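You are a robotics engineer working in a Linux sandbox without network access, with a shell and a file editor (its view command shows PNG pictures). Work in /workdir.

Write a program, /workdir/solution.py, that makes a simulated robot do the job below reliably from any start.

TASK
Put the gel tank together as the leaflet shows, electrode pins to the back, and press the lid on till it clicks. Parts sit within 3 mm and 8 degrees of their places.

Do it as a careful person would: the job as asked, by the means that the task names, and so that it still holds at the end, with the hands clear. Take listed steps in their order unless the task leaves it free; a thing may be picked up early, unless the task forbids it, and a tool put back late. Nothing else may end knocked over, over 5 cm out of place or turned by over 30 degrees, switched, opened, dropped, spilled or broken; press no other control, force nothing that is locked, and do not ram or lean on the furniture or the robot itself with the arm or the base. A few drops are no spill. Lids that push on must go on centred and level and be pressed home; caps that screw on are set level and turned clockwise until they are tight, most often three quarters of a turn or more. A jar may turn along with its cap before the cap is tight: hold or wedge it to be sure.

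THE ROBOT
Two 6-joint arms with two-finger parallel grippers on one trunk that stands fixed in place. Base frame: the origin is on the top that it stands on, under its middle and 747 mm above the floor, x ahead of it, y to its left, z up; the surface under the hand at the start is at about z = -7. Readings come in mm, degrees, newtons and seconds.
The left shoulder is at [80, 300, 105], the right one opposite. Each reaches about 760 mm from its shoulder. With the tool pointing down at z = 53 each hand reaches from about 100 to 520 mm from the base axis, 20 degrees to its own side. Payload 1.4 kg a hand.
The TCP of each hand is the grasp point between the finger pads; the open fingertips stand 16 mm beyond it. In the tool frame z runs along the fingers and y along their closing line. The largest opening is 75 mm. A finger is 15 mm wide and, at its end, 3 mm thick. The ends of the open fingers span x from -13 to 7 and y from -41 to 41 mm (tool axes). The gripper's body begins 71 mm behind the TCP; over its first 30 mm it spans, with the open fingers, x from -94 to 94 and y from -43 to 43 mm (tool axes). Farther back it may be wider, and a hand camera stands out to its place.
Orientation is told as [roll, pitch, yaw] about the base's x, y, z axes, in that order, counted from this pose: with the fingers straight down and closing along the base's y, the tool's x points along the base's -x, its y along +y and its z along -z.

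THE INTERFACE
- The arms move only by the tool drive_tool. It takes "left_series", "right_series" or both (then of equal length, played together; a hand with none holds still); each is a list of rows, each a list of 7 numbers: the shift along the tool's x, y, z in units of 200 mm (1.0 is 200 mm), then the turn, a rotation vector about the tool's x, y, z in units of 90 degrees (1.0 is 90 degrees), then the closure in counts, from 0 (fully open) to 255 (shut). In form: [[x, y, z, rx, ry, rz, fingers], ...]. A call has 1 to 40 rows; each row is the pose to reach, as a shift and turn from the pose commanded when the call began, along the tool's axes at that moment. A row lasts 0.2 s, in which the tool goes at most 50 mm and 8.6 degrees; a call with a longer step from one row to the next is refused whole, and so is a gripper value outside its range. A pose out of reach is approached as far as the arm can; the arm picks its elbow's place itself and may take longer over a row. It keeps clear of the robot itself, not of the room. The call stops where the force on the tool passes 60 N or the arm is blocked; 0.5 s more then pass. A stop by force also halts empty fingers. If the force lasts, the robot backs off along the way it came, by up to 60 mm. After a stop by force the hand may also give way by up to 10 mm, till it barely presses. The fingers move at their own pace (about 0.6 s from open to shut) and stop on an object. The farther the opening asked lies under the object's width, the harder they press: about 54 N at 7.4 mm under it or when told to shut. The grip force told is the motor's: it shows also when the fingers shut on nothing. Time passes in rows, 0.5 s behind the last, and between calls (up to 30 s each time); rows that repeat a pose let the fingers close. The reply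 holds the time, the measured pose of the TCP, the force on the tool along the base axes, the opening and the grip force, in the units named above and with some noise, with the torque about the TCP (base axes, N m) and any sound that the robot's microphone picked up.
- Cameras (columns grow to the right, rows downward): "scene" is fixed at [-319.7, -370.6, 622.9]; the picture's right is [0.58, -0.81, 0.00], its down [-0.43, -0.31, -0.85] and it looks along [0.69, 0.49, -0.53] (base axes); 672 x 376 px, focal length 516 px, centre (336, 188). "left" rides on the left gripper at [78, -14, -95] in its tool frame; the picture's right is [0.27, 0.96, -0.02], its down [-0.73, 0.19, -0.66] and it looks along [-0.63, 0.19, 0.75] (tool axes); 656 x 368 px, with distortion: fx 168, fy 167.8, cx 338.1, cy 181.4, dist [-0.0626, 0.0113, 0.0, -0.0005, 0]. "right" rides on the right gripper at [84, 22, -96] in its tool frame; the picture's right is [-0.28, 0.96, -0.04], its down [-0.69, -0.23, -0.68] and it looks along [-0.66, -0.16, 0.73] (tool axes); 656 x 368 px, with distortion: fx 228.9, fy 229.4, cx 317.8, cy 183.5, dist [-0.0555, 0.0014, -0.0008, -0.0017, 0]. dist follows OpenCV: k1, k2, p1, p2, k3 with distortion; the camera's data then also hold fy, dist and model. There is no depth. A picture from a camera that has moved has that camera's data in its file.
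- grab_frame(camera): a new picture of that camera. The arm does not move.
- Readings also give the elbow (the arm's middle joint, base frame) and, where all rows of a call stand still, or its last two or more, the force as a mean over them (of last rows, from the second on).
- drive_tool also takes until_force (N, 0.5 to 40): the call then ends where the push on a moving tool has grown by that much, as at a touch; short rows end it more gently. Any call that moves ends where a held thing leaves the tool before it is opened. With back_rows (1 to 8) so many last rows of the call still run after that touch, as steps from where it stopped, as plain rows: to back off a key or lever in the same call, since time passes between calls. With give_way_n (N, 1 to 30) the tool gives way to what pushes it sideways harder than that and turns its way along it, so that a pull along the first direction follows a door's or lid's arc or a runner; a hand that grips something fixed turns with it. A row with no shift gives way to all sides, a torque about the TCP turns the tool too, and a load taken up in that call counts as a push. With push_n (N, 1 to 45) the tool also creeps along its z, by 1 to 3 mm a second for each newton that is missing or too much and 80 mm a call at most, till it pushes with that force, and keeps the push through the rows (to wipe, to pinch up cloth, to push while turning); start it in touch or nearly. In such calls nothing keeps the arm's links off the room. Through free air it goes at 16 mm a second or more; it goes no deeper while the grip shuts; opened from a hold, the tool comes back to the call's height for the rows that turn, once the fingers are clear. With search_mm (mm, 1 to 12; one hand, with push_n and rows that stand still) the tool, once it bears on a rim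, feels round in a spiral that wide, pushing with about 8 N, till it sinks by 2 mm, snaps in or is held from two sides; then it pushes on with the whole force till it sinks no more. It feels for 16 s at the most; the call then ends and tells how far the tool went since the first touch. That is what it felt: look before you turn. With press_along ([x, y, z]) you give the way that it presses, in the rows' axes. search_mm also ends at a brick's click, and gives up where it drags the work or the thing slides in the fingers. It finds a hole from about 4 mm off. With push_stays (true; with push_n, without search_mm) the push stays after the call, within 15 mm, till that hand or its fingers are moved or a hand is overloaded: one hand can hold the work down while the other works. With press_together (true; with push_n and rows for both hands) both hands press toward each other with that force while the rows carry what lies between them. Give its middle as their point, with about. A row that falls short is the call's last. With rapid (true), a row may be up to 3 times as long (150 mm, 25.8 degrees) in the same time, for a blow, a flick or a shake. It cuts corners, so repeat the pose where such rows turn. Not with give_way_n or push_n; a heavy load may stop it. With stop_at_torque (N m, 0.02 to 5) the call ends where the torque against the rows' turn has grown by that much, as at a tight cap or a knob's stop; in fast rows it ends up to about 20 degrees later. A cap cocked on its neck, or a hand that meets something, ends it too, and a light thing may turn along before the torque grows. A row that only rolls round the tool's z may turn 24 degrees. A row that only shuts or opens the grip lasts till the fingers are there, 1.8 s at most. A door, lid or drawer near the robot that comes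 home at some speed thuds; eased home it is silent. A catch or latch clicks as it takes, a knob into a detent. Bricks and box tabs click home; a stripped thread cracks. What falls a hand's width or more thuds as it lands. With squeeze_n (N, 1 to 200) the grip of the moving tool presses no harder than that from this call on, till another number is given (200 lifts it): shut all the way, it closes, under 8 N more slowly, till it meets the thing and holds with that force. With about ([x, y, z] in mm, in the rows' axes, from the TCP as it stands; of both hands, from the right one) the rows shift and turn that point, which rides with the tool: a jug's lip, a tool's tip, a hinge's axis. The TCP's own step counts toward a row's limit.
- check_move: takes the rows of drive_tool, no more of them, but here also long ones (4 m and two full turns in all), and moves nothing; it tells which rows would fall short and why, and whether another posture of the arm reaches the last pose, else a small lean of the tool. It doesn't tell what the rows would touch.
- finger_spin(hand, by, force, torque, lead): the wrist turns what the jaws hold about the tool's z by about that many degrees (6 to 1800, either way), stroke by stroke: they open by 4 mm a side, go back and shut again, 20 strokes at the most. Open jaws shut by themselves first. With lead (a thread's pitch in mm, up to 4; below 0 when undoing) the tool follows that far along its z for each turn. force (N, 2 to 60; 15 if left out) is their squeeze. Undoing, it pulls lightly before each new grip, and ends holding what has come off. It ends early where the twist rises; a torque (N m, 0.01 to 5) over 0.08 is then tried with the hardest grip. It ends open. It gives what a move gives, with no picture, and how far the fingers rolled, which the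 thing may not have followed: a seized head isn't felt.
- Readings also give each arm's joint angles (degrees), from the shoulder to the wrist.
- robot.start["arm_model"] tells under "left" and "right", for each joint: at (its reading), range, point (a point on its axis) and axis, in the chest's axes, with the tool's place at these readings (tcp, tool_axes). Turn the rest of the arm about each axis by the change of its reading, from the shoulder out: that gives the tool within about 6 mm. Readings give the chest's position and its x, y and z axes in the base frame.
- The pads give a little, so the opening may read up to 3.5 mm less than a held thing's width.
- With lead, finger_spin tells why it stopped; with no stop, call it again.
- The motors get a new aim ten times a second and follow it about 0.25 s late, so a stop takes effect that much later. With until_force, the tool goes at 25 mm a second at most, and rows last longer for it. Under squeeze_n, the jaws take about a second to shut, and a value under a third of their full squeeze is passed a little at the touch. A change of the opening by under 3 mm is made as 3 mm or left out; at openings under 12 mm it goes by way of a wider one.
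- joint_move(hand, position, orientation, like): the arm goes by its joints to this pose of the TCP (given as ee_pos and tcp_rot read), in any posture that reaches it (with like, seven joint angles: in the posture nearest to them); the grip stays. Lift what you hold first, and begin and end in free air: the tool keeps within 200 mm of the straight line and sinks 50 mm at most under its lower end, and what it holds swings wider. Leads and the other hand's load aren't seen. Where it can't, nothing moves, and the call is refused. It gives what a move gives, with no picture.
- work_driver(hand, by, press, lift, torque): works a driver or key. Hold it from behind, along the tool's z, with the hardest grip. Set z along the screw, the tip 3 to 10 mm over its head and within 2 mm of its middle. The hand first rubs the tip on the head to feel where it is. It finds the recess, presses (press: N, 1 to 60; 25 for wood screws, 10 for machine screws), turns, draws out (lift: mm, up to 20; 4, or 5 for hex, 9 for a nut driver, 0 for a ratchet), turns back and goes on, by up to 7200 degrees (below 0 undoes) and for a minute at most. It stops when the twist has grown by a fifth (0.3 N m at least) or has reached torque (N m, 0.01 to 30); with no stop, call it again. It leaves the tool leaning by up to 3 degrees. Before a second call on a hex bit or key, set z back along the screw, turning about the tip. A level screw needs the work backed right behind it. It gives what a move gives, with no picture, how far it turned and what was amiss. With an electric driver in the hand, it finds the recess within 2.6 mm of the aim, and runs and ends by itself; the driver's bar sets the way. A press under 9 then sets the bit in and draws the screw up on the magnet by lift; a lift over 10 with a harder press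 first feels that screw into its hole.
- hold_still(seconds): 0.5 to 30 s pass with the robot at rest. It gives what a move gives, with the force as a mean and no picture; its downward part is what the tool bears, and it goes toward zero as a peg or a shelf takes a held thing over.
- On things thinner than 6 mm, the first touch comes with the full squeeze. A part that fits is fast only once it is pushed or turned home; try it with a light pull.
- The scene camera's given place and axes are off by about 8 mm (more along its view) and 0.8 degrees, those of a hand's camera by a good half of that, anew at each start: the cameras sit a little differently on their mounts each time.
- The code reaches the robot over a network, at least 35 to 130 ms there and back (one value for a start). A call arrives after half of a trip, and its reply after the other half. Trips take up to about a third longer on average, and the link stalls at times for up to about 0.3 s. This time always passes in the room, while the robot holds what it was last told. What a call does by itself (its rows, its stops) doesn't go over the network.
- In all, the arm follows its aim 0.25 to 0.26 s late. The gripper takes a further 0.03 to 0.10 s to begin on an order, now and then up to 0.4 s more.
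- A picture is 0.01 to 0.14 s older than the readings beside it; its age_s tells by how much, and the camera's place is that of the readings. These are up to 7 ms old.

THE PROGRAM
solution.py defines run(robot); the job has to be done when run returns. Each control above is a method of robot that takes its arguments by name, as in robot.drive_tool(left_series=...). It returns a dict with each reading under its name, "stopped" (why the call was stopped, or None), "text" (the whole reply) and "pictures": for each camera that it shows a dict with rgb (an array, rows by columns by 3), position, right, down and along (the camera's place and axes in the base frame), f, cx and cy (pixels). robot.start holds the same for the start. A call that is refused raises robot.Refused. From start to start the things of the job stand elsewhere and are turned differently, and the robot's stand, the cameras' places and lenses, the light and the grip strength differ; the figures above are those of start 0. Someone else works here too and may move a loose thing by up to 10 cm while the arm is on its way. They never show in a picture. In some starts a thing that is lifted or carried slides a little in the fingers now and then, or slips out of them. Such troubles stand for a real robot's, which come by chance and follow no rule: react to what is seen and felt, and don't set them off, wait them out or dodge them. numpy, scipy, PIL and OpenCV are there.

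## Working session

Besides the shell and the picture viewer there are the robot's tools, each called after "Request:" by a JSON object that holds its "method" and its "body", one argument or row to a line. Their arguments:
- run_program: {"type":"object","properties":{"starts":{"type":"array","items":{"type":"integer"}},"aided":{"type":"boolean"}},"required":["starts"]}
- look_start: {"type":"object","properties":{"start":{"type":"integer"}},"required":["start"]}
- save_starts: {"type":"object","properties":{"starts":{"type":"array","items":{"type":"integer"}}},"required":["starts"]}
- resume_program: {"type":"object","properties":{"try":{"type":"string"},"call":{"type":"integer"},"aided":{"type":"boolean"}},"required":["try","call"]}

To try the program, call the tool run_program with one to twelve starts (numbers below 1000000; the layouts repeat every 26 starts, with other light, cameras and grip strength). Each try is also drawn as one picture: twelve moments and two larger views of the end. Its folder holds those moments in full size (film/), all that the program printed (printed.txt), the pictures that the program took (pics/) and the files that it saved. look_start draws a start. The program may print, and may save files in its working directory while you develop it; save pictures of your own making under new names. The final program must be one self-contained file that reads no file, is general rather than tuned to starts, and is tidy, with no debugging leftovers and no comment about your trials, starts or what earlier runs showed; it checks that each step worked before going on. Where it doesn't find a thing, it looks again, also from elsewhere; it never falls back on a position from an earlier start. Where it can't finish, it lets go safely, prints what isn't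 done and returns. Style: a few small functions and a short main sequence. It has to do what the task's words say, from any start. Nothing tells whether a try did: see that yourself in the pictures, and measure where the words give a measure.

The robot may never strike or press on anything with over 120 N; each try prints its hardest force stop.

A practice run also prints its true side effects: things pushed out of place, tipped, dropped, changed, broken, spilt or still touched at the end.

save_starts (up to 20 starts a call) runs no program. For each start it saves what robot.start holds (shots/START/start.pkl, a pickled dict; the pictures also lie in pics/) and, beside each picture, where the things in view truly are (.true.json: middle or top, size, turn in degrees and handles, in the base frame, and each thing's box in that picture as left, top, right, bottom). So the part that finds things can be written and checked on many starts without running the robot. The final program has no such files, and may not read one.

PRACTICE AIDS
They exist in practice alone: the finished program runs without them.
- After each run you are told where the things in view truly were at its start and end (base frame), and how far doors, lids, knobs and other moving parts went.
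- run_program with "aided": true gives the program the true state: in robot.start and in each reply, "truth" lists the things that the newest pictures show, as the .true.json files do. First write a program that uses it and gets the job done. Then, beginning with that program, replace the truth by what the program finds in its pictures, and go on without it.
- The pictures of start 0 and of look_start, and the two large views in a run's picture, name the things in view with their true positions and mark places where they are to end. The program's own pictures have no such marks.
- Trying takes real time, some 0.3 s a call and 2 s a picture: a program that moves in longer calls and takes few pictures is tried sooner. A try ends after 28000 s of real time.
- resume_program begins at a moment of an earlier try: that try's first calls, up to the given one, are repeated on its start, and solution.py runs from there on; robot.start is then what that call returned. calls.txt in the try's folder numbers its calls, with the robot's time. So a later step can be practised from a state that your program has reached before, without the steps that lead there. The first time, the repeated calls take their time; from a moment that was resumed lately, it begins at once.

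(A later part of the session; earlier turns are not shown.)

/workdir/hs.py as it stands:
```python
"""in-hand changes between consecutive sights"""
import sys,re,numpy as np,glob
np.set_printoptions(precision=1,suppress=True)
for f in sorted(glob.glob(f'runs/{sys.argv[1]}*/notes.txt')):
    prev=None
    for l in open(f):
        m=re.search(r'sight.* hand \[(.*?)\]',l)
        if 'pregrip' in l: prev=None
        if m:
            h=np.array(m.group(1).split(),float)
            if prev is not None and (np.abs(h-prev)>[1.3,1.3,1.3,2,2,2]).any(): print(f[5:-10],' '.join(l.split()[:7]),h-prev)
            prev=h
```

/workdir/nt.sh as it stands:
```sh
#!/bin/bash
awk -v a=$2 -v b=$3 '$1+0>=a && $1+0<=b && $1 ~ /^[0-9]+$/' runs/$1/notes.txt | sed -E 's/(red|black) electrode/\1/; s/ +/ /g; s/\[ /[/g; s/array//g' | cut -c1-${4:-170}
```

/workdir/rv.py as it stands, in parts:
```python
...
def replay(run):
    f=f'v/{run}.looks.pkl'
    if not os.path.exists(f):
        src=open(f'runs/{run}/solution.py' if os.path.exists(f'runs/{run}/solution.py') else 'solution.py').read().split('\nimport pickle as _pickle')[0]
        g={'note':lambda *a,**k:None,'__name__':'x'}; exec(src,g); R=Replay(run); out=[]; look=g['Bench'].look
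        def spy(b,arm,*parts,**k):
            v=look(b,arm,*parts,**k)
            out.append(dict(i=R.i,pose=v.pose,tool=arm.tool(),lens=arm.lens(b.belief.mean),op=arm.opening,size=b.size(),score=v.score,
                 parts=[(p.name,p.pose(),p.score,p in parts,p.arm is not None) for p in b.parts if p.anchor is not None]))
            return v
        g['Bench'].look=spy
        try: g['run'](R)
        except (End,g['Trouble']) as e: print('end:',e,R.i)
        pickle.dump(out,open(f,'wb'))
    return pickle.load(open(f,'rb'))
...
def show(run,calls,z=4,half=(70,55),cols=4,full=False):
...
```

Request:
{"method": "run_program", "body": {
  "starts": [0,1,2,5,8,11,12,16,17,19,23,25]
}}

```text
start 0: the program ran to its end; ended at 962 s after 560 calls; force stops 0; side effects: none; picture: runs/015_start0/film.png
truly, at the start (base frame, mm): black electrode middle [440.0, -9.0, 38.0], turned 87.0 degrees; red electrode middle [300.0, 321.0, 38.0], turned 83.0 degrees; gel casting tray middle [559.0, 408.0, 11.0], turned 102.0 degrees; casting gate middle [288.0, -1.0, 21.0], turned 83.0 degrees; casting gate middle [284.0, -35.0, 21.0], turned 83.0 degrees; yellow gel comb middle [360.0, 374.0, 22.0], turned 83.0 degrees; green gel comb middle [367.0, 437.0, 22.0], turned -97.0 degrees; orange gel comb middle [363.0, 406.0, 22.0], turned 83.0 degrees; gel tank lid middle [342.0, -177.0, 17.0], turned 30.0 degrees; gel tank middle [363.0, 143.0, 34.0], turned -97.0 degrees; gel tank kit board middle [363.0, 143.0, 9.0], turned -97.0 degrees; gel tank leaflet middle [635.0, 91.0, 126.0], turned -97.0 degrees; teal lab t-shirt middle [491.0, 624.0, 37.0], its own corners (two of the hem, then the upper outer ends) [[488.0, 530.0, -4.0], [473.0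, 636.0, -5.0], [609.0, 529.0, 5.0], [423.0, 562.0, -6.0]], the middle of its top edge [535.0, 730.0, -3.0], 12% lying open
truly, at the end (base frame, mm): black electrode middle [374.0, 231.0, 45.0], turned -97.0 degrees; red electrode middle [354.0, 54.0, 45.0], turned -97.0 degrees; gel casting tray middle [364.0, 143.0, 38.0], turned -97.0 degrees; casting gate middle [370.0, 193.0, 46.0], turned 83.0 degrees; casting gate middle [359.0, 92.0, 46.0], turned 83.0 degrees; yellow gel comb middle [367.0, 168.0, 47.0], turned 83.0 degrees; green gel comb middle [364.0, 142.0, 47.0], turned -97.0 degrees; orange gel comb middle [361.0, 118.0, 47.0], turned 83.0 degrees; gel tank lid middle [363.0, 143.0, 77.0], turned -97.0 degrees; gel tank middle [363.0, 143.0, 34.0], turned -97.0 degrees; gel tank kit board middle [363.0, 144.0, 9.0], turned -97.0 degrees; teal lab t-shirt middle [491.0, 624.0, 37.0], its own corners (two of the hem, then the upper outer ends) [[488.0, 530.0, -4.0], [473.0, 636.0, -5.0], [609.0, 529.0, 5.0], [423.0, 562.0, -6.0]], the middle of its top edge [535.0, 730.0, -3.0], 12% lying open
479 the lid did not go in
clicked
real 1343 cpu 78

start 1: the program ran to its end; ended at 621 s after 352 calls; force stops 0; side effects: geltank orange is still touched; picture: runs/015_start1/film.png
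truly, at the start (base frame, mm): red electrode middle [439.0, -193.0, 39.0], turned -97.0 degrees; gel casting tray middle [442.0, 290.0, 15.0], turned 105.0 degrees; casting gate middle [303.0, -160.0, 23.0], turned 91.0 degrees; casting gate middle [304.0, -195.0, 23.0], turned -88.0 degrees; yellow gel comb middle [323.0, 226.0, 24.0], turned -88.0 degrees; green gel comb middle [322.0, 290.0, 24.0], turned 91.0 degrees; orange gel comb middle [322.0, 258.0, 24.0], turned 91.0 degrees; gel tank lid middle [381.0, -332.0, 18.0], turned 135.0 degrees; teal lab t-shirt middle [418.0, 489.0, 38.0], its own corners (two of the hem, then the upper outer ends) [[429.0, 395.0, -2.0], [399.0, 499.0, -4.0], [549.0, 411.0, 6.0], [360.0, 419.0, -4.0]], the middle of its top edge [447.0, 600.0, -1.0], 12% lying open; gel tank middle [358.0, -5.0, 36.0], turned -89.0 degrees; gel tank kit board middle [358.0, -5.0, 11.0], turned -89.0 degrees; gel tank leaflet middle [635.0, -49.0, 127.0], turned -88.0 degrees
truly, at the end (base frame, mm): black electrode middle [356.0, 85.0, 47.0], turned -88.0 degrees; red electrode middle [361.0, -95.0, 47.0], turned -88.0 degrees; gel casting tray middle [359.0, -4.0, 40.0], turned 91.0 degrees; casting gate middle [357.0, 46.0, 48.0], turned 92.0 degrees; casting gate middle [360.0, -55.0, 48.0], turned -89.0 degrees; yellow gel comb middle [323.0, 226.0, 24.0], turned -88.0 degrees; green gel comb middle [322.0, 290.0, 24.0], turned 91.0 degrees; orange gel comb middle [364.0, -30.0, 109.0], turned 92.0 degrees; gel tank lid middle [381.0, -332.0, 18.0], turned 135.0 degrees; gel tank middle [358.0, -5.0, 36.0], turned -89.0 degrees; gel tank kit board middle [358.0, -5.0, 11.0], turned -89.0 degrees; gel tank leaflet middle [635.0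, -49.0, 127.0], turned -88.0 degrees; teal lab t-shirt middle [418.0, 489.0, 38.0], its own corners (two of the hem, then the upper outer ends) [[429.0, 395.0, -2.0], [399.0, 499.0, -4.0], [549.0, 411.0, 6.0], [360.0, 419.0, -4.0]], the middle of its top edge [447.0, 600.0, -1.0], 12% lying open
270 the comb did not go in
286 the comb did not go in
304 the comb did not go in
318 the comb did not go in
332 the comb did not go in
348 the comb did not go in
TROUBLE the comb is not in its place
real 938 cpu 55

start 2: the program ran to its end; ended at 713 s after 417 calls; force stops 0; side effects: none; picture: runs/015_start2/film.png
truly, at the start (base frame, mm): black electrode middle [416.0, -298.0, 43.0], turned 89.0 degrees; red electrode middle [260.0, 45.0, 43.0], turned 89.0 degrees; gel casting tray middle [505.0, 154.0, 18.0], turned -126.0 degrees; casting gate middle [276.0, -277.0, 27.0], turned 89.0 degrees; casting gate middle [275.0, -312.0, 27.0], turned 89.0 degrees; yellow gel comb middle [315.0, 104.0, 27.0], turned -91.0 degrees; green gel comb middle [316.0, 168.0, 27.0], turned 89.0 degrees; orange gel comb middle [316.0, 136.0, 27.0], turned -91.0 degrees; gel tank lid middle [374.0, -498.0, 19.0], turned -132.0 degrees; teal lab t-shirt middle [423.0, 363.0, 42.0], its own corners (two of the hem, then the upper outer ends) [[429.0, 269.0, 2.0], [404.0, 374.0, 0.0], [550.0, 279.0, 10.0], [362.0, 296.0, -1.0]], the middle of its top edge [458.0, 473.0, 3.0], 12% lying open; gel tank middle [338.0, -127.0, 39.0], turned -91.0 degrees; gel tank kit board middle [338.0, -127.0, 15.0], turned -91.0 degrees; gel tank leaflet middle [608.0, -134.0, 131.0], turned -91.0 degrees
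truly, at the end (base frame, mm): black electrode middle [340.0, -37.0, 51.0], turned -92.0 degrees; red electrode middle [335.0, -216.0, 51.0], turned -91.0 degrees; gel casting tray middle [338.0, -127.0, 44.0], turned 88.0 degrees; casting gate middle [339.0, -76.0, 52.0], turned 88.0 degrees; casting gate middle [336.0, -177.0, 52.0], turned 88.0 degrees; yellow gel comb middle [339.0, -101.0, 53.0], turned -91.0 degrees; green gel comb middle [338.0, -127.0, 53.0], turned 88.0 degrees; orange gel comb middle [337.0, -152.0, 53.0], turned 89.0 degrees; gel tank lid middle [338.0, -126.0, 82.0], turned -91.0 degrees; teal lab t-shirt middle [423.0, 363.0, 42.0], its own corners (two of the hem, then the upper outer ends) [[429.0, 270.0, 2.0], [404.0, 374.0, 0.0], [550.0, 279.0, 11.0], [362.0, 296.0, -1.0]], the middle of its top edge [458.0, 472.0, 3.0], 12% lying open; gel tank middle [338.0, -126.0, 39.0], turned -91.0 degrees; gel tank kit board middle [338.0, -127.0, 15.0], turned -91.0 degrees
clicked
real 1046 cpu 63

start 5: the program ran to its end; ended at 690 s after 388 calls; force stops 0; side effects: none; picture: runs/015_start5/film.png
truly, at the start (base frame, mm): black electrode middle [249.0, 37.0, 45.0], turned 90.0 degrees; red electrode middle [418.0, -289.0, 45.0], turned 86.0 degrees; gel casting tray middle [486.0, 143.0, 20.0], turned -131.0 degrees; casting gate middle [273.0, -293.0, 29.0], turned 90.0 degrees; casting gate middle [273.0, -328.0, 29.0], turned 90.0 degrees; yellow gel comb middle [303.0, 98.0, 29.0], turned 90.0 degrees; green gel comb middle [303.0, 130.0, 29.0], turned 90.0 degrees; orange gel comb middle [303.0, 163.0, 29.0], turned 90.0 degrees; gel tank lid middle [318.0, -447.0, 24.0], turned 29.0 degrees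; teal lab t-shirt middle [406.0, 355.0, 42.0], its own corners (two of the hem, then the upper outer ends) [[414.0, 261.0, 3.0], [387.0, 365.0, 1.0], [535.0, 274.0, 12.0], [346.0, 286.0, 1.0]], the middle of its top edge [438.0, 465.0, 4.0], 12% lying open; gel tank middle [333.0, -137.0, 41.0], turned -90.0 degrees; gel tank kit board middle [333.0, -137.0, 16.0], turned -90.0 degrees; gel tank leaflet middle [603.0, -152.0, 132.0], turned -91.0 degrees
truly, at the end (base frame, mm): black electrode middle [333.0, -47.0, 53.0], turned -90.0 degrees; red electrode middle [332.0, -229.0, 53.0], turned -90.0 degrees; gel casting tray middle [332.0, -139.0, 46.0], turned 90.0 degrees; casting gate middle [332.0, -191.0, 54.0], turned 90.0 degrees; casting gate middle [332.0, -87.0, 54.0], turned 90.0 degrees; yellow gel comb middle [332.0, -113.0, 55.0], turned 90.0 degrees; green gel comb middle [332.0, -139.0, 55.0], turned 90.0 degrees; orange gel comb middle [332.0, -165.0, 55.0], turned 90.0 degrees; gel tank lid middle [332.0, -138.0, 86.0], turned -90.0 degrees; teal lab t-shirt middle [406.0, 355.0, 41.0], its own corners (two of the hem, then the upper outer ends) [[414.0, 261.0, 3.0], [387.0, 365.0, 1.0], [535.0, 276.0, 11.0], [346.0, 286.0, 1.0]], the middle of its top edge [438.0, 465.0, 4.0], 12% lying open; gel tank middle [332.0, -138.0, 41.0], turned -90.0 degrees; gel tank kit board middle [333.0, -137.0, 16.0], turned -90.0 degrees
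clicked
real 964 cpu 59

start 8: the program ran to its end; ended at 720 s after 407 calls; force stops 0; side effects: geltank green is still touched; picture: runs/015_start8/film.png
truly, at the start (base frame, mm): black electrode middle [416.0, -259.0, 43.0], turned 83.0 degrees; red electrode middle [292.0, 88.0, 43.0], turned 72.0 degrees; gel casting tray middle [538.0, 234.0, 20.0], turned -150.0 degrees; casting gate middle [279.0, -190.0, 23.0], turned 84.0 degrees; casting gate middle [279.0, -244.0, 27.0], turned 83.0 degrees; yellow gel comb middle [358.0, 192.0, 28.0], turned -97.0 degrees; green gel comb middle [354.0, 160.0, 28.0], turned -97.0 degrees; orange gel comb middle [361.0, 223.0, 28.0], turned 83.0 degrees; gel tank lid middle [327.0, -344.0, 23.0], turned 174.0 degrees; teal lab t-shirt middle [485.0, 413.0, 43.0], its own corners (two of the hem, then the upper outer ends) [[482.0, 319.0, 3.0], [467.0, 426.0, 1.0], [604.0, 318.0, 11.0], [418.0, 352.0, 1.0]], the middle of its top edge [529.0, 519.0, 4.0], 12% lying open; gel tank middle [357.0, -67.0, 40.0], turned -97.0 degrees; gel tank kit board middle [357.0, -67.0, 16.0], turned -97.0 degrees; gel tank leaflet middle [625.0, -102.0, 132.0], turned -98.0 degrees
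truly, at the end (base frame, mm): black electrode middle [367.0, 20.0, 51.0], turned -97.0 degrees; red electrode middle [347.0, -154.0, 51.0], turned -96.0 degrees; gel casting tray middle [357.0, -68.0, 44.0], turned 84.0 degrees; casting gate middle [363.0, -18.0, 52.0], turned 84.0 degrees; casting gate middle [351.0, -117.0, 52.0], turned 84.0 degrees; yellow gel comb middle [358.0, 191.0, 28.0], turned -97.0 degrees; green gel comb middle [366.0, 221.0, 106.0], turned -96.0 degrees; orange gel comb middle [354.0, -93.0, 53.0], turned 84.0 degrees; gel tank lid middle [328.0, -344.0, 23.0], turned 174.0 degrees; teal lab t-shirt middle [485.0, 413.0, 43.0], its own corners (two of the hem, then the upper outer ends) [[482.0, 319.0, 3.0], [467.0, 426.0, 1.0], [604.0, 318.0, 11.0], [418.0, 352.0, 1.0]], the middle of its top edge [529.0, 519.0, 4.0], 12% lying open; gel tank middle [357.0, -67.0, 40.0], turned -96.0 degrees; gel tank kit board middle [357.0, -67.0, 16.0], turned -97.0 degrees; gel tank leaflet middle [625.0, -102.0, 132.0], turned -98.0 degrees
310 the comb did not go in
328 the comb did not go in
346 the comb did not go in
364 the comb did not go in
382 the comb did not go in
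399 the comb did not go in
403 no grip brings the comb to its place
TROUBLE the comb is not in its place
real 1056 cpu 69

start 11: the program ran to its end; ended at 746 s after 426 calls; force stops 0; side effects: none; picture: runs/015_start11/film.png
truly, at the start (base frame, mm): black electrode middle [260.0, 132.0, 38.0], turned -90.0 degrees; red electrode middle [421.0, -190.0, 38.0], turned 91.0 degrees; gel casting tray middle [455.0, 283.0, 15.0], turned -156.0 degrees; casting gate middle [298.0, -156.0, 19.0], turned -90.0 degrees; casting gate middle [287.0, -208.0, 23.0], turned 91.0 degrees; yellow gel comb middle [310.0, 220.0, 23.0], turned -89.0 degrees; green gel comb middle [310.0, 250.0, 23.0], turned -89.0 degrees; orange gel comb middle [311.0, 189.0, 23.0], turned -89.0 degrees; gel tank lid middle [398.0, -381.0, 16.0], turned -27.0 degrees; teal lab t-shirt middle [408.0, 464.0, 39.0], its own corners (two of the hem, then the upper outer ends) [[417.0, 370.0, -1.0], [389.0, 474.0, -3.0], [538.0, 384.0, 8.0], [349.0, 394.0, -3.0]], the middle of its top edge [439.0, 574.0, 0.0], 12% lying open; gel tank middle [340.0, -29.0, 35.0], turned -89.0 degrees; gel tank kit board middle [340.0, -29.0, 11.0], turned -89.0 degrees; gel tank leaflet middle [605.0, -41.0, 128.0], turned -88.0 degrees
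truly, at the end (base frame, mm): black electrode middle [339.0, 56.0, 46.0], turned -90.0 degrees; red electrode middle [341.0, -114.0, 46.0], turned -90.0 degrees; gel casting tray middle [341.0, -29.0, 39.0], turned 91.0 degrees; casting gate middle [340.0, 19.0, 47.0], turned -89.0 degrees; casting gate middle [342.0, -76.0, 47.0], turned 91.0 degrees; yellow gel comb middle [340.0, -5.0, 47.0], turned -88.0 degrees; green gel comb middle [341.0, -29.0, 47.0], turned -89.0 degrees; orange gel comb middle [341.0, -53.0, 47.0], turned -89.0 degrees; gel tank lid middle [341.0, -29.0, 76.0], turned -89.0 degrees; teal lab t-shirt middle [408.0, 464.0, 39.0], its own corners (two of the hem, then the upper outer ends) [[417.0, 370.0, -1.0], [389.0, 474.0, -3.0], [538.0, 384.0, 8.0], [349.0, 394.0, -3.0]], the middle of its top edge [439.0, 574.0, 0.0], 12% lying open; gel tank middle [341.0, -29.0, 35.0], turned -89.0 degrees; gel tank kit board middle [341.0, -29.0, 11.0], turned -89.0 degrees
306 the comb did not go in
clicked
real 1071 cpu 86

start 12: the program ran to its end; ended at 774 s after 459 calls; force stops 0; side effects: none; picture: runs/015_start12/film.png
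truly, at the start (base frame, mm): black electrode middle [426.0, -297.0, 43.0], turned 86.0 degrees; red electrode middle [283.0, 62.0, 43.0], turned 86.0 degrees; gel casting tray middle [504.0, 193.0, 18.0], turned -147.0 degrees; casting gate middle [284.0, -269.0, 26.0], turned 86.0 degrees; casting gate middle [281.0, -305.0, 26.0], turned 86.0 degrees; yellow gel comb middle [342.0, 119.0, 27.0], turned 86.0 degrees; green gel comb middle [344.0, 151.0, 27.0], turned 86.0 degrees; orange gel comb middle [347.0, 184.0, 27.0], turned 86.0 degrees; gel tank lid middle [321.0, -463.0, 20.0], turned 4.0 degrees; teal lab t-shirt middle [463.0, 367.0, 41.0], its own corners (two of the hem, then the upper outer ends) [[464.0, 273.0, 1.0], [445.0, 379.0, -1.0], [585.0, 278.0, 9.0], [398.0, 303.0, -2.0]], the middle of its top edge [503.0, 475.0, 1.0], 12% lying open; gel tank middle [355.0, -118.0, 39.0], turned -94.0 degrees; gel tank kit board middle [355.0, -118.0, 14.0], turned -94.0 degrees; gel tank leaflet middle [624.0, -138.0, 130.0], turned -94.0 degrees
truly, at the end (base frame, mm): black electrode middle [361.0, -27.0, 51.0], turned -94.0 degrees; red electrode middle [347.0, -209.0, 51.0], turned -94.0 degrees; gel casting tray middle [355.0, -119.0, 44.0], turned 86.0 degrees; casting gate middle [359.0, -67.0, 52.0], turned 86.0 degrees; casting gate middle [352.0, -170.0, 52.0], turned 86.0 degrees; yellow gel comb middle [357.0, -93.0, 52.0], turned 86.0 degrees; green gel comb middle [355.0, -119.0, 52.0], turned 85.0 degrees; orange gel comb middle [354.0, -144.0, 52.0], turned 86.0 degrees; gel tank lid middle [355.0, -118.0, 83.0], turned -94.0 degrees; teal lab t-shirt middle [463.0, 367.0, 41.0], its own corners (two of the hem, then the upper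 outer ends) [[464.0, 273.0, 1.0], [445.0, 379.0, -1.0], [585.0, 278.0, 9.0], [398.0, 303.0, -2.0]], the middle of its top edge [503.0, 475.0, 1.0], 12% lying open; gel tank middle [355.0, -118.0, 39.0], turned -94.0 degrees; gel tank kit board middle [355.0, -118.0, 14.0], turned -94.0 degrees
139 the right arm was stopped: stopped in row 5 (right hand): the held thing left the tool; the commanded pose is now the measured one
clicked
real 1090 cpu 70

start 16: the program ran to its end; ended at 697 s after 413 calls; force stops 0; side effects: none; picture: runs/015_start16/film.png
truly, at the start (base frame, mm): black electrode middle [283.0, 118.0, 35.0], turned -91.0 degrees; red electrode middle [432.0, -189.0, 35.0], turned -83.0 degrees; gel casting tray middle [494.0, 282.0, 9.0], turned 179.0 degrees; casting gate middle [299.0, -190.0, 19.0], turned 89.0 degrees; casting gate middle [293.0, -241.0, 15.0], turned 87.0 degrees; yellow gel comb middle [335.0, 174.0, 20.0], turned 89.0 degrees; green gel comb middle [336.0, 235.0, 20.0], turned 89.0 degrees; orange gel comb middle [336.0, 205.0, 20.0], turned 89.0 degrees; gel tank lid middle [361.0, -312.0, 15.0], turned 176.0 degrees; teal lab t-shirt middle [441.0, 445.0, 36.0], its own corners (two of the hem, then the upper outer ends) [[447.0, 351.0, -4.0], [422.0, 456.0, -6.0], [568.0, 361.0, 4.0], [380.0, 377.0, -7.0]], the middle of its top edge [475.0, 554.0, -3.0], 12% lying open; gel tank middle [358.0, -45.0, 31.0], turned -91.0 degrees; gel tank kit board middle [358.0, -45.0, 8.0], turned -91.0 degrees; gel tank leaflet middle [621.0, -44.0, 125.0], turned -92.0 degrees
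truly, at the end (base frame, mm): black electrode middle [359.0, 39.0, 42.0], turned -91.0 degrees; red electrode middle [356.0, -130.0, 42.0], turned -91.0 degrees; gel casting tray middle [358.0, -46.0, 36.0], turned 89.0 degrees; casting gate middle [359.0, 3.0, 43.0], turned 89.0 degrees; casting gate middle [357.0, -93.0, 43.0], turned 89.0 degrees; yellow gel comb middle [358.0, -22.0, 44.0], turned 89.0 degrees; green gel comb middle [358.0, -46.0, 44.0], turned 89.0 degrees; orange gel comb middle [358.0, -70.0, 44.0], turned 89.0 degrees; gel tank lid middle [358.0, -45.0, 72.0], turned -91.0 degrees; teal lab t-shirt middle [441.0, 445.0, 36.0], its own corners (two of the hem, then the upper outer ends) [[447.0, 351.0, -4.0], [422.0, 456.0, -6.0], [568.0, 361.0, 4.0], [380.0, 377.0, -7.0]], the middle of its top edge [475.0, 554.0, -3.0], 12% lying open; gel tank middle [358.0, -45.0, 31.0], turned -91.0 degrees; gel tank kit board middle [358.0, -45.0, 8.0], turned -91.0 degrees
138 the tray is not where it was
144 the tray is not where it was
150 the tray is not where it was
156 the tray is not where it was
170 the tray is not where it was
183 the tray did not go in
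clicked
real 980 cpu 65

start 17: the program ran to its end; ended at 843 s after 494 calls; force stops 0; side effects: none; picture: runs/015_start17/film.png
truly, at the start (base frame, mm): black electrode middle [446.0, -165.0, 40.0], turned 91.0 degrees; red electrode middle [275.0, 184.0, 40.0], turned 106.0 degrees; gel casting tray middle [464.0, 283.0, 17.0], turned -30.0 degrees; casting gate middle [309.0, -149.0, 24.0], turned 91.0 degrees; casting gate middle [296.0, -209.0, 20.0], turned 86.0 degrees; yellow gel comb middle [334.0, 221.0, 25.0], turned 91.0 degrees; green gel comb middle [333.0, 283.0, 25.0], turned 91.0 degrees; orange gel comb middle [334.0, 252.0, 25.0], turned 91.0 degrees; gel tank lid middle [365.0, -297.0, 20.0], turned -4.0 degrees; teal lab t-shirt middle [432.0, 491.0, 41.0], its own corners (two of the hem, then the upper outer ends) [[441.0, 398.0, 0.0], [413.0, 502.0, -2.0], [562.0, 412.0, 9.0], [373.0, 422.0, -2.0]], the middle of its top edge [463.0, 602.0, 1.0], 12% lying open; gel tank middle [364.0, -1.0, 36.0], turned -89.0 degrees; gel tank kit board middle [364.0, -1.0, 13.0], turned -89.0 degrees; gel tank leaflet middle [629.0, -59.0, 130.0], turned -89.0 degrees
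truly, at the end (base frame, mm): black electrode middle [363.0, 84.0, 48.0], turned -89.0 degrees; red electrode middle [365.0, -88.0, 48.0], turned -89.0 degrees; gel casting tray middle [364.0, -2.0, 41.0], turned -89.0 degrees; casting gate middle [365.0, -51.0, 49.0], turned 91.0 degrees; casting gate middle [363.0, 47.0, 49.0], turned -89.0 degrees; yellow gel comb middle [363.0, 22.0, 49.0], turned 91.0 degrees; green gel comb middle [364.0, -2.0, 49.0], turned 91.0 degrees; orange gel comb middle [365.0, -27.0, 49.0], turned 91.0 degrees; gel tank lid middle [364.0, -2.0, 78.0], turned -89.0 degrees; teal lab t-shirt middle [432.0, 491.0, 41.0], its own corners (two of the hem, then the upper outer ends) [[441.0, 398.0, 0.0], [413.0, 502.0, -2.0], [562.0, 412.0, 9.0], [373.0, 422.0, -2.0]], the middle of its top edge [463.0, 602.0, 1.0], 12% lying open; gel tank middle [364.0, -2.0, 36.0], turned -89.0 degrees; gel tank kit board middle [364.0, -1.0, 13.0], turned -89.0 degrees
218 the tray did not go in
231 the tray did not go in
248 the tray did not go in
clicked
real 1234 cpu 73

start 19: the program ran to its end; ended at 728 s after 409 calls; force stops 0; side effects: geltank green is still touched; picture: runs/015_start19/film.png
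truly, at the start (base frame, mm): black electrode middle [258.0, 81.0, 41.0], turned 96.0 degrees; red electrode middle [446.0, -211.0, 41.0], turned 93.0 degrees; gel casting tray middle [455.0, 179.0, 18.0], turned 103.0 degrees; casting gate middle [312.0, -227.0, 26.0], turned 96.0 degrees; casting gate middle [315.0, -260.0, 26.0], turned 96.0 degrees; yellow gel comb middle [298.0, 206.0, 26.0], turned 96.0 degrees; green gel comb middle [304.0, 144.0, 26.0], turned 96.0 degrees; orange gel comb middle [301.0, 175.0, 26.0], turned -84.0 degrees; gel tank lid middle [444.0, -387.0, 19.0], turned 9.0 degrees; teal lab t-shirt middle [378.0, 422.0, 42.0], its own corners (two of the hem, then the upper outer ends) [[395.0, 330.0, 2.0], [358.0, 431.0, 0.0], [514.0, 354.0, 10.0], [325.0, 348.0, -1.0]], the middle of its top edge [399.0, 535.0, 3.0], 12% lying open; gel tank middle [353.0, -74.0, 38.0], turned -84.0 degrees; gel tank kit board middle [353.0, -74.0, 14.0], turned -84.0 degrees; gel tank leaflet middle [631.0, -66.0, 131.0], turned -85.0 degrees
truly, at the end (base frame, mm): black electrode middle [345.0, 11.0, 49.0], turned -84.0 degrees; red electrode middle [362.0, -161.0, 49.0], turned -84.0 degrees; gel casting tray middle [354.0, -75.0, 42.0], turned 96.0 degrees; casting gate middle [349.0, -26.0, 50.0], turned 96.0 degrees; casting gate middle [359.0, -123.0, 50.0], turned 96.0 degrees; yellow gel comb middle [298.0, 205.0, 26.0], turned 96.0 degrees; green gel comb middle [358.0, -75.0, 104.0], turned 96.0 degrees; orange gel comb middle [357.0, -99.0, 51.0], turned -84.0 degrees; gel tank lid middle [444.0, -387.0, 19.0], turned 9.0 degrees; gel tank middle [353.0, -75.0, 38.0], turned -84.0 degrees; gel tank kit board middle [353.0, -75.0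, 14.0], turned -84.0 degrees; gel tank leaflet middle [631.0, -66.0, 131.0], turned -85.0 degrees
311 the comb did not go in
326 the comb did not go in
340 the comb did not go in
354 the comb did not go in
369 the comb did not go in
387 the comb did not go in
405 the comb did not go in
TROUBLE the comb is not in its place
real 1142 cpu 66

start 23: the program ran to its end; ended at 758 s after 432 calls; force stops 0; side effects: none; picture: runs/015_start23/film.png
truly, at the start (base frame, mm): black electrode middle [445.0, -163.0, 46.0], turned 94.0 degrees; gel casting tray middle [479.0, 346.0, 21.0], turned 2.0 degrees; casting gate middle [312.0, -136.0, 29.0], turned 93.0 degrees; casting gate middle [314.0, -172.0, 29.0], turned 93.0 degrees; yellow gel comb middle [319.0, 259.0, 29.0], turned 93.0 degrees; green gel comb middle [315.0, 324.0, 29.0], turned 93.0 degrees; orange gel comb middle [317.0, 291.0, 29.0], turned 93.0 degrees; gel tank lid middle [387.0, -262.0, 24.0], turned -177.0 degrees; teal lab t-shirt middle [406.0, 519.0, 43.0], its own corners (two of the hem, then the upper outer ends) [[419.0, 426.0, 3.0], [387.0, 529.0, 1.0], [539.0, 447.0, 12.0], [350.0, 447.0, 1.0]], the middle of its top edge [431.0, 631.0, 4.0], 12% lying open; gel tank middle [362.0, 24.0, 42.0], turned -87.0 degrees; gel tank kit board middle [362.0, 24.0, 17.0], turned -87.0 degrees; gel tank leaflet middle [636.0, 24.0, 132.0], turned -87.0 degrees
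truly, at the end (base frame, mm): black electrode middle [357.0, 116.0, 54.0], turned -87.0 degrees; red electrode middle [367.0, -68.0, 54.0], turned -87.0 degrees; gel casting tray middle [363.0, 24.0, 47.0], turned -87.0 degrees; casting gate middle [360.0, 76.0, 55.0], turned 94.0 degrees; casting gate middle [366.0, -28.0, 55.0], turned 93.0 degrees; yellow gel comb middle [362.0, 50.0, 55.0], turned 94.0 degrees; green gel comb middle [363.0, 24.0, 55.0], turned 93.0 degrees; orange gel comb middle [365.0, -2.0, 55.0], turned 94.0 degrees; gel tank lid middle [362.0, 24.0, 86.0], turned -87.0 degrees; teal lab t-shirt middle [406.0, 519.0, 43.0], its own corners (two of the hem, then the upper outer ends) [[419.0, 426.0, 3.0], [387.0, 529.0, 1.0], [539.0, 447.0, 12.0], [350.0, 447.0, 1.0]], the middle of its top edge [431.0, 631.0, 4.0], 12% lying open; gel tank middle [362.0, 24.0, 42.0], turned -87.0 degrees; gel tank kit board middle [362.0, 24.0, 17.0], turned -87.0 degrees
clicked
real 1029 cpu 64

start 25: the program ran to its end; ended at 950 s after 529 calls; force stops 0; side effects: geltank lid is still touched; picture: runs/015_start25/film.png
truly, at the start (base frame, mm): black electrode middle [458.0, -162.0, 37.0], turned 95.0 degrees; red electrode middle [289.0, 155.0, 37.0], turned 87.0 degrees; gel casting tray middle [451.0, 302.0, 13.0], turned 116.0 degrees; casting gate middle [305.0, -112.0, 17.0], turned 78.0 degrees; casting gate middle [325.0, -164.0, 21.0], turned 92.0 degrees; yellow gel comb middle [335.0, 277.0, 22.0], turned 92.0 degrees; green gel comb middle [333.0, 308.0, 22.0], turned 92.0 degrees; orange gel comb middle [336.0, 245.0, 22.0], turned 92.0 degrees; gel tank lid middle [372.0, -264.0, 17.0], turned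 -178.0 degrees; teal lab t-shirt middle [425.0, 516.0, 37.0], its own corners (two of the hem, then the upper outer ends) [[437.0, 423.0, -3.0], [406.0, 526.0, -5.0], [557.0, 442.0, 5.0], [369.0, 445.0, -6.0]], the middle of its top edge [452.0, 628.0, -2.0], 12% lying open; gel tank middle [374.0, 22.0, 33.0], turned -88.0 degrees; gel tank kit board middle [374.0, 22.0, 9.0], turned -88.0 degrees; gel tank leaflet middle [644.0, 34.0, 126.0], turned -88.0 degrees
truly, at the end (base frame, mm): black electrode middle [371.0, 110.0, 45.0], turned -88.0 degrees; red electrode middle [378.0, -65.0, 45.0], turned -88.0 degrees; gel casting tray middle [374.0, 23.0, 38.0], turned 93.0 degrees; casting gate middle [372.0, 72.0, 46.0], turned 93.0 degrees; casting gate middle [377.0, -27.0, 46.0], turned 93.0 degrees; yellow gel comb middle [373.0, 47.0, 46.0], turned 93.0 degrees; green gel comb middle [375.0, 23.0, 46.0], turned 93.0 degrees; orange gel comb middle [376.0, -2.0, 46.0], turned 93.0 degrees; gel tank lid middle [369.0, 21.0, 108.0], turned -88.0 degrees; gel tank middle [375.0, 23.0, 33.0], turned -88.0 degrees; gel tank kit board middle [374.0, 22.0, 9.0], turned -88.0 degrees; gel tank leaflet middle [644.0, 34.0, 126.0], turned -88.0 degrees; teal lab t-shirt middle [425.0, 516.0, 37.0], its own corners (two of the hem, then the upper outer ends) [[437.0, 423.0, -3.0], [406.0, 526.0, -5.0], [557.0, 442.0, 5.0], [369.0, 445.0, -6.0]], the middle of its top edge [452.0, 628.0, -2.0], 12% lying open
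410 the lid did not go in
429 the lid did not go in
450 the lid did not go in
468 the lid did not go in
487 the lid did not go in
506 the lid did not go in
525 the lid did not go in
TROUBLE the lid is not in its place
real 1429 cpu 80
```

```bash
cd /workdir; python3 hs.py 015 | cut -c1-110; n(){ ./nt.sh 015_start$1 $2 $3 170 | sed -E 's/ op [0-9.]+//'; echo; }; n 1 244 272; n 25 390 411
```

```text
015_start12 78 sight k0.68 red electrode sc 0.77 [-1.3 -0.2  6.   0.3  1.2  0.5]
015_start12 113 sight k0.74 red electrode sc 0.68 [ 1.   0.1  3.2 -0.2 -3.3  0.5]
015_start12 229 sight k0.70 gate sc 0.74 at [-0.1 -0.2  4.3  0.3 -4.1  0.1]
015_start12 395 sight k0.69 lid sc 0.6 at [-1.5 -0.3  0.   0.7  7.4  1.3]
015_start17 89 sight k0.78 red electrode sc 0.77 [ 0.3  0.   5.6  0.  -4.8 -0.1]
015_start19 76 sight k0.74 red electrode sc 0.74 [ 0.2 -0.2  2.4 -0.2  0.2  0.3]
015_start19 298 sight k0.68 comb sc 0.72 at [ 1.1 -0.3  3.4  0.3 -0.7 -0.2]
015_start5 351 sight k0.54 lid sc 0.7 at [-2.3  0.2  4.1  0.1  0.8  0.4]
015_start8 237 sight k0.67 gate sc 0.72 at [-0.1  0.   3.1 -0.  -3.4  0.2]
015_start8 298 sight k0.65 comb sc 0.75 at [ 1.3 -0.1  3.4 -0.2 -2.  -0.2]
015_start8 302 sight k0.68 comb sc 0.74 at [ 0.8 -0.2  0.1  0.  -5.4  0.1]
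015_start8 304 sight k0.66 comb sc 0.65 at [ 0.5 -0.2 -1.4 -0.2 -1.   0.1]
015_start8 394 sight k0.78 comb sc 0.73 at [ 0.4  0.   1.6  0.1 -6.5 -0.1]
246 sight k0.71 comb sc 0.71 at [26.4 -0.9 34.6 0.1 -0.2 0.3] F [-1.7 -2.6 -1.6]
250 sight k0.72 comb sc 0.74 at [26.1 -1.0 34.6 0.2 0.1 0.4] F [1.5 1.4 -0.4]
252 pregrip [0.0 -0.1 -0.2 -0.1 -0.0 0.1]
253 sight k0.72 comb sc 0.74 at [26.0 -1.1 34.5 0.2 0.1 0.6] F [-5.8 -3.8 0.1]
255 sight k0.72 comb sc 0.75 at [25.1 -1.9 34.8 -0.2 0.1 0.3] F [0.3 0.7 1.0] hand [0.7 0.6 0.1 -0.1 0.4 0.2]
258 sight k0.74 comb sc 0.73 at [25.2 -2.3 98.2 -0.4 0.3 0.1] F [-2.0 -0.7 -1.1] hand [0.8 0.6 0.0 -0.2 0.6 0.3]
260 sight k0.75 comb sc 0.74 at [25.4 -1.2 99.5 -0.1 0.1 0.0] F [-1.5 -1.3 -1.2] hand [0.9 0.6 -0.1 -0.2 0.6 0.4]
262 sight k0.72 comb sc 0.79 at [25.3 -0.7 58.0 -0.4 -0.2 0.4] F [3.1 2.3 2.5] hand [1.0 0.6 -0.2 -0.2 0.6 0.5]
264 sight k0.71 comb sc 0.78 at [27.1 0.7 56.3 0.1 -0.2 0.3] F [-0.1 0.4 0.1] hand [1.1 0.7 -0.3 -0.1 0.6 0.5]
266 sight k0.71 comb sc 0.8 at [26.4 -0.5 56.1 0.0 -0.1 0.5] F [-0.5 -0.9 -0.2] hand [1.2 0.7 -0.5 -0.0 0.6 0.4]
267 down 15 comb sc 0.8 at [0.7 0.7 16.6 0.2 0.0 -0.0] F [-1.6 -1.4 -0.3] hand [1.2 0.7 -0.5 -0.0 0.6 0.4]
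268 down 7 comb sc 0.8 at [-0.0 1.0 15.5 0.8 0.5 -0.0] F [-0.9 -1.4 2.2] hand [1.2 0.7 -0.5 -0.0 0.6 0.4]
269 sight k0.64 comb sc 0.8 at [25.5 0.8 47.6 0.8 0.5 0.5] F [-0.9 -1.4 2.2] hand [1.3 0.8 -0.7 0.0 0.5 0.5]
270 down 7 comb sc 0.8 at [-1.0 2.5 16.0 1.0 0.9 -0.1] F [1.2 0.9 4.7] hand [1.3 0.8 -0.7 0.0 0.5 0.5]
270 TROUBLE the comb did not go in comb sc 0.8 at [24.8 2.4 47.5 1.0 0.9 0.4] F [1.2 0.9 4.7] hand [1.3 0.8 -0.7 0.0 0.5 0.5]

390 pregrip [0.0 -0.3 0.1 -0.0 -0.0 -0.0]
391 sight k0.78 lid sc 0.57 at [303.2 -14.2 -1.1 -1.1 0.9 -90.4] F [-3.2 -0.6 0.7]
393 sight k0.76 lid sc 0.58 at [303.8 -14.5 -1.5 -1.0 0.8 -90.4] F [1.0 0.7 0.9] hand [-0.1 0.5 0.3 0.2 -0.2 0.2]
396 sight k0.80 lid sc 0.6 at [303.7 -15.1 91.8 -1.7 -0.5 -90.4] F [-2.2 -0.8 -5.8] hand [-0.1 0.6 0.5 0.3 -0.4 0.2]
398 sight k0.71 lid sc 0.58 at [3.7 -3.4 90.3 -1.5 -1.2 -0.6] F [-1.9 -2.8 -4.6] hand [-0.0 0.6 0.3 0.3 -0.4 0.2]
400 sight k0.66 lid sc 0.59 at [2.8 -2.4 80.6 -1.5 -1.2 -0.4] F [0.5 0.3 -3.0] hand [0.0 0.6 0.3 0.3 -0.3 0.2]
402 sight k0.66 lid sc 0.59 at [1.9 -3.5 78.1 -1.4 -1.1 0.1] F [-0.1 -0.1 -3.0] hand [-0.0 0.6 0.2 0.3 -0.3 0.2]
404 sight k0.69 lid sc 0.6 at [2.5 -3.6 79.9 -1.5 -1.2 0.2] F [1.2 0.3 -2.4] hand [-0.0 0.6 0.2 0.3 -0.3 0.2]
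406 sight k0.68 lid sc 0.6 at [2.6 -3.9 77.9 -1.3 -1.2 -0.1] F [0.8 -0.6 -3.3] hand [0.0 0.6 0.2 0.3 -0.2 0.2]
407 down 16 lid sc 0.6 at [0.3 -2.2 13.4 -0.6 -0.3 0.1] F [-0.9 -0.8 -0.8] hand [0.0 0.6 0.2 0.3 -0.2 0.2]
408 down 8 lid sc 0.6 at [0.8 -0.7 12.6 0.4 -0.2 0.2] F [1.3 1.9 3.8] hand [0.0 0.6 0.2 0.3 -0.2 0.2]
409 sight k0.67 lid sc 0.58 at [0.6 -1.2 75.7 0.4 -0.1 0.3] F [1.3 1.9 3.8] hand [-0.0 0.7 0.2 0.3 -0.2 0.2]
410 down 8 lid sc 0.58 at [0.4 1.1 12.8 0.7 -0.1 0.2] F [-1.0 -0.2 1.4] hand [-0.0 0.7 0.2 0.3 -0.2 0.2]
410 TROUBLE the lid did not go in lid sc 0.58 at [0.4 1.1 75.8 0.7 -0.1 0.2] F [-1.0 -0.2 1.4] hand [-0.0 0.7 0.2 0.3 -0.2 0.2]
```

```bash
cd /workdir && n(){ ./nt.sh 015_start$1 $2 $3 170 | sed -E 's/ op [0-9.]+//'; echo; }; n 1 226 243; (python3 rv.py 015_start1 & python3 rv.py 015_start25; wait); python3 rv.py 015_start1 266 269 285 303; cp v/a.png v/b.png; cat > t8.py <<'E'
from rv import *
show('015_start25',[406,409],3,(150,70),2)
a,b=cv2.imread('v/a.png'),cv2.imread('v/b.png'); a=cv2.resize(a,(b.shape[1],a.shape[0]*b.shape[1]//a.shape[1])); cv2.imwrite('v/a.png',np.vstack([b,a]))
E
python3 t8.py
```

```text
227 sight k0.75 comb sc 0.51 at [-270.0 -30.5 95.9 -0.0 -0.1 -0.3] F [2.0 -0.8 -0.2] hand [0.2 -0.0 -0.3 0.3 -0.1 -0.2]
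229 sight k0.69 comb sc 0.57 at [24.7 -0.2 99.1 1.2 -2.0 0.2] F [-2.4 3.2 -2.1] hand [0.2 -0.0 -0.5 0.5 -0.3 -0.3]
231 sight k0.62 comb sc 0.55 at [26.9 0.2 59.7 -0.0 -0.7 0.5] F [1.9 -0.3 1.4] hand [0.2 -0.0 -0.6 0.6 -0.5 -0.3]
233 sight k0.66 comb sc 0.56 at [26.2 -0.5 57.6 0.1 -0.2 0.4] F [2.9 -3.3 1.1] hand [0.3 -0.0 -0.7 0.7 -0.6 -0.4]
234 down 15 comb sc 0.56 at [0.2 -0.5 15.2 -0.1 0.0 0.1] F [-0.4 0.1 -0.7] hand [0.3 -0.0 -0.7 0.7 -0.6 -0.4]
235 down 7 comb sc 0.56 at [0.0 0.1 7.5 -0.1 0.0 -0.1] F [0.7 -0.9 0.1] hand [0.3 -0.0 -0.7 0.7 -0.6 -0.4]
236 down -1 comb sc 0.56 at [0.4 -0.4 3.6 -0.1 -0.4 -0.1] F [-0.9 1.4 0.5] hand [0.3 -0.0 -0.7 0.7 -0.6 -0.4]
237 down -3 comb sc 0.56 at [0.4 -0.7 3.6 0.1 -0.4 -0.2] F [-1.7 1.9 1.0] hand [0.3 -0.0 -0.7 0.7 -0.6 -0.4]
242 sight k0.68 tray sc 0.7 at [0.6 -0.3 26.2 0.2 -0.1 0.4] F [0.1 0.0 -0.3]
243 sight k0.67 comb sc 0.75 at [27.0 -1.2 35.0 0.1 -0.6 0.2] F [0.1 0.0 -0.3]
243 placed comb sc 0.75 at [1.2 -1.2 3.5 0.1 -0.6 -0.2] F [0.1 0.0 -0.3]
243 plan [('right', 6, 10, ([25.8, -0.0]))] comb sc 0.75 at [27.0 -1.2 35.0 0.1 -0.6 0.2] F [0.1 0.0 -0.3]
Traceback (most recent call last):
  File "<string>", line 1230, in fit
  File "<string>", line 1181, in place
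x.Trouble: the comb did not go in

During handling of the above exception, another exception occurred:

Traceback (most recent call last):
  File "/workdir/rv.py", line 34, in <module>
    else: replay(sys.argv[1])
          ~~~~~~^^^^^^^^^^^^^
  File "/workdir/rv.py", line 15, in replay
    try: g['run'](R)
         ~~~~~~~~^^^
  File "<string>", line 1279, in run
  File "<string>", line 1235, in fit
NameError: name 'REC' is not defined
Traceback (most recent call last):
  File "<string>", line 1230, in fit
  File "<string>", line 1181, in place
x.Trouble: the lid did not go in

During handling of the above exception, another exception occurred:

Traceback (most recent call last):
  File "/workdir/rv.py", line 34, in <module>
    else: replay(sys.argv[1])
          ~~~~~~^^^^^^^^^^^^^
  File "/workdir/rv.py", line 15, in replay
    try: g['run'](R)
         ~~~~~~~~^^^
  File "<string>", line 1279, in run
  File "<string>", line 1235, in fit
NameError: name 'REC' is not defined
Traceback (most recent call last):
  File "<string>", line 1230, in fit
  File "<string>", line 1181, in place
x.Trouble: the comb did not go in

During handling of the above exception, another exception occurred:

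Traceback (most recent call last):
  File "/workdir/rv.py", line 33, in <module>
    elif a: show(sys.argv[1],list(map(int,a)),4,(55,55))
            ~~~~^^^^^^^^^^^^^^^^^^^^^^^^^^^^^^^^^^^^^^^^
  File "/workdir/rv.py", line 21, in show
    L={l['i']:l for l in replay(run)}; R=Replay(run); ims=[]
                         ~~~~~~^^^^^
  File "/workdir/rv.py", line 15, in replay
    try: g['run'](R)
         ~~~~~~~~^^^
  File "<string>", line 1279, in run
  File "<string>", line 1235, in fit
NameError: name 'REC' is not defined
Traceback (most recent call last):
  File "<string>", line 1230, in fit
  File "<string>", line 1181, in place
x.Trouble: the lid did not go in

During handling of the above exception, another exception occurred:

Traceback (most recent call last):
  File "/workdir/t8.py", line 2, in <module>
    show('015_start25',[406,409],3,(150,70),2)
    ~~~~^^^^^^^^^^^^^^^^^^^^^^^^^^^^^^^^^^^^^^
  File "/workdir/rv.py", line 21, in show
    L={l['i']:l for l in replay(run)}; R=Replay(run); ims=[]
                         ~~~~~~^^^^^
  File "/workdir/rv.py", line 15, in replay
    try: g['run'](R)
         ~~~~~~~~^^^
  File "<string>", line 1279, in run
  File "<string>", line 1235, in fit
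NameError: name 'REC' is not defined
```

View /workdir/v/a.png

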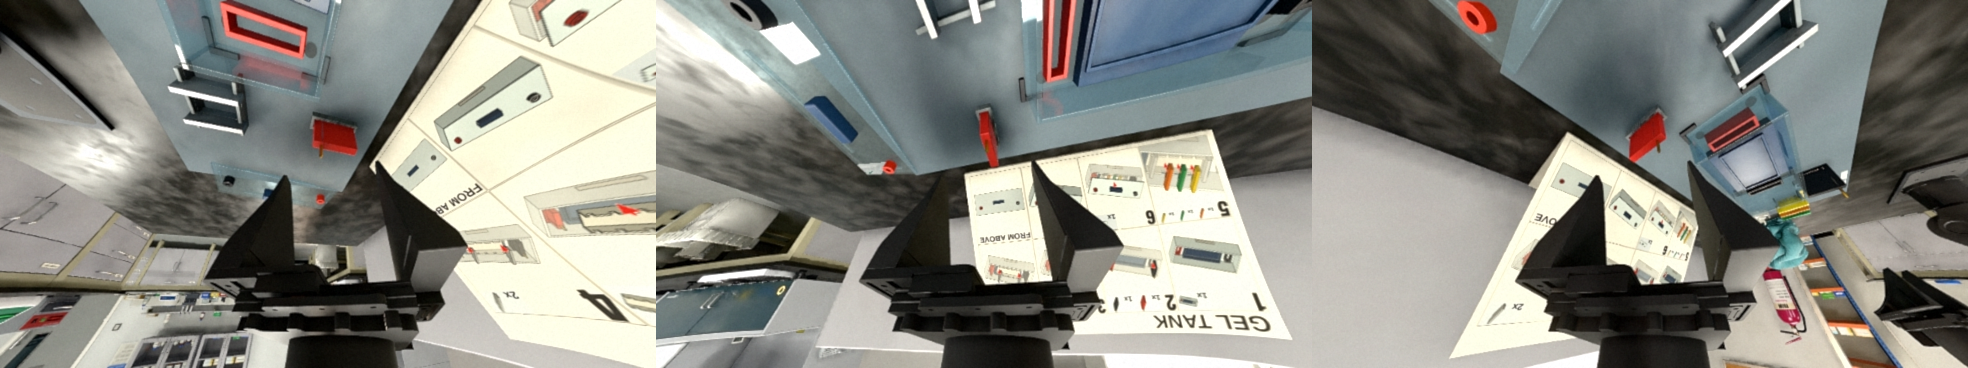

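```bash
cd /workdir && sed -i "s/g={'note':lambda \*a,\*\*k:None,/g={'note':lambda *a,**k:None,'print':lambda *a:None,'REC':type('R',(),{'log':[]}),/" rv.py && (python3 rv.py 015_start1 & python3 rv.py 015_start25; wait) 2>&1 | tail -3; python3 rv.py 015_start1 233 243 266 269 2>&1 | tail -3; cp v/a.png v/b.png; python3 t8.py 2>&1 | tail -3
```

```text
end: the comb is not in its place 352
end: the lid is not in its place 529
```

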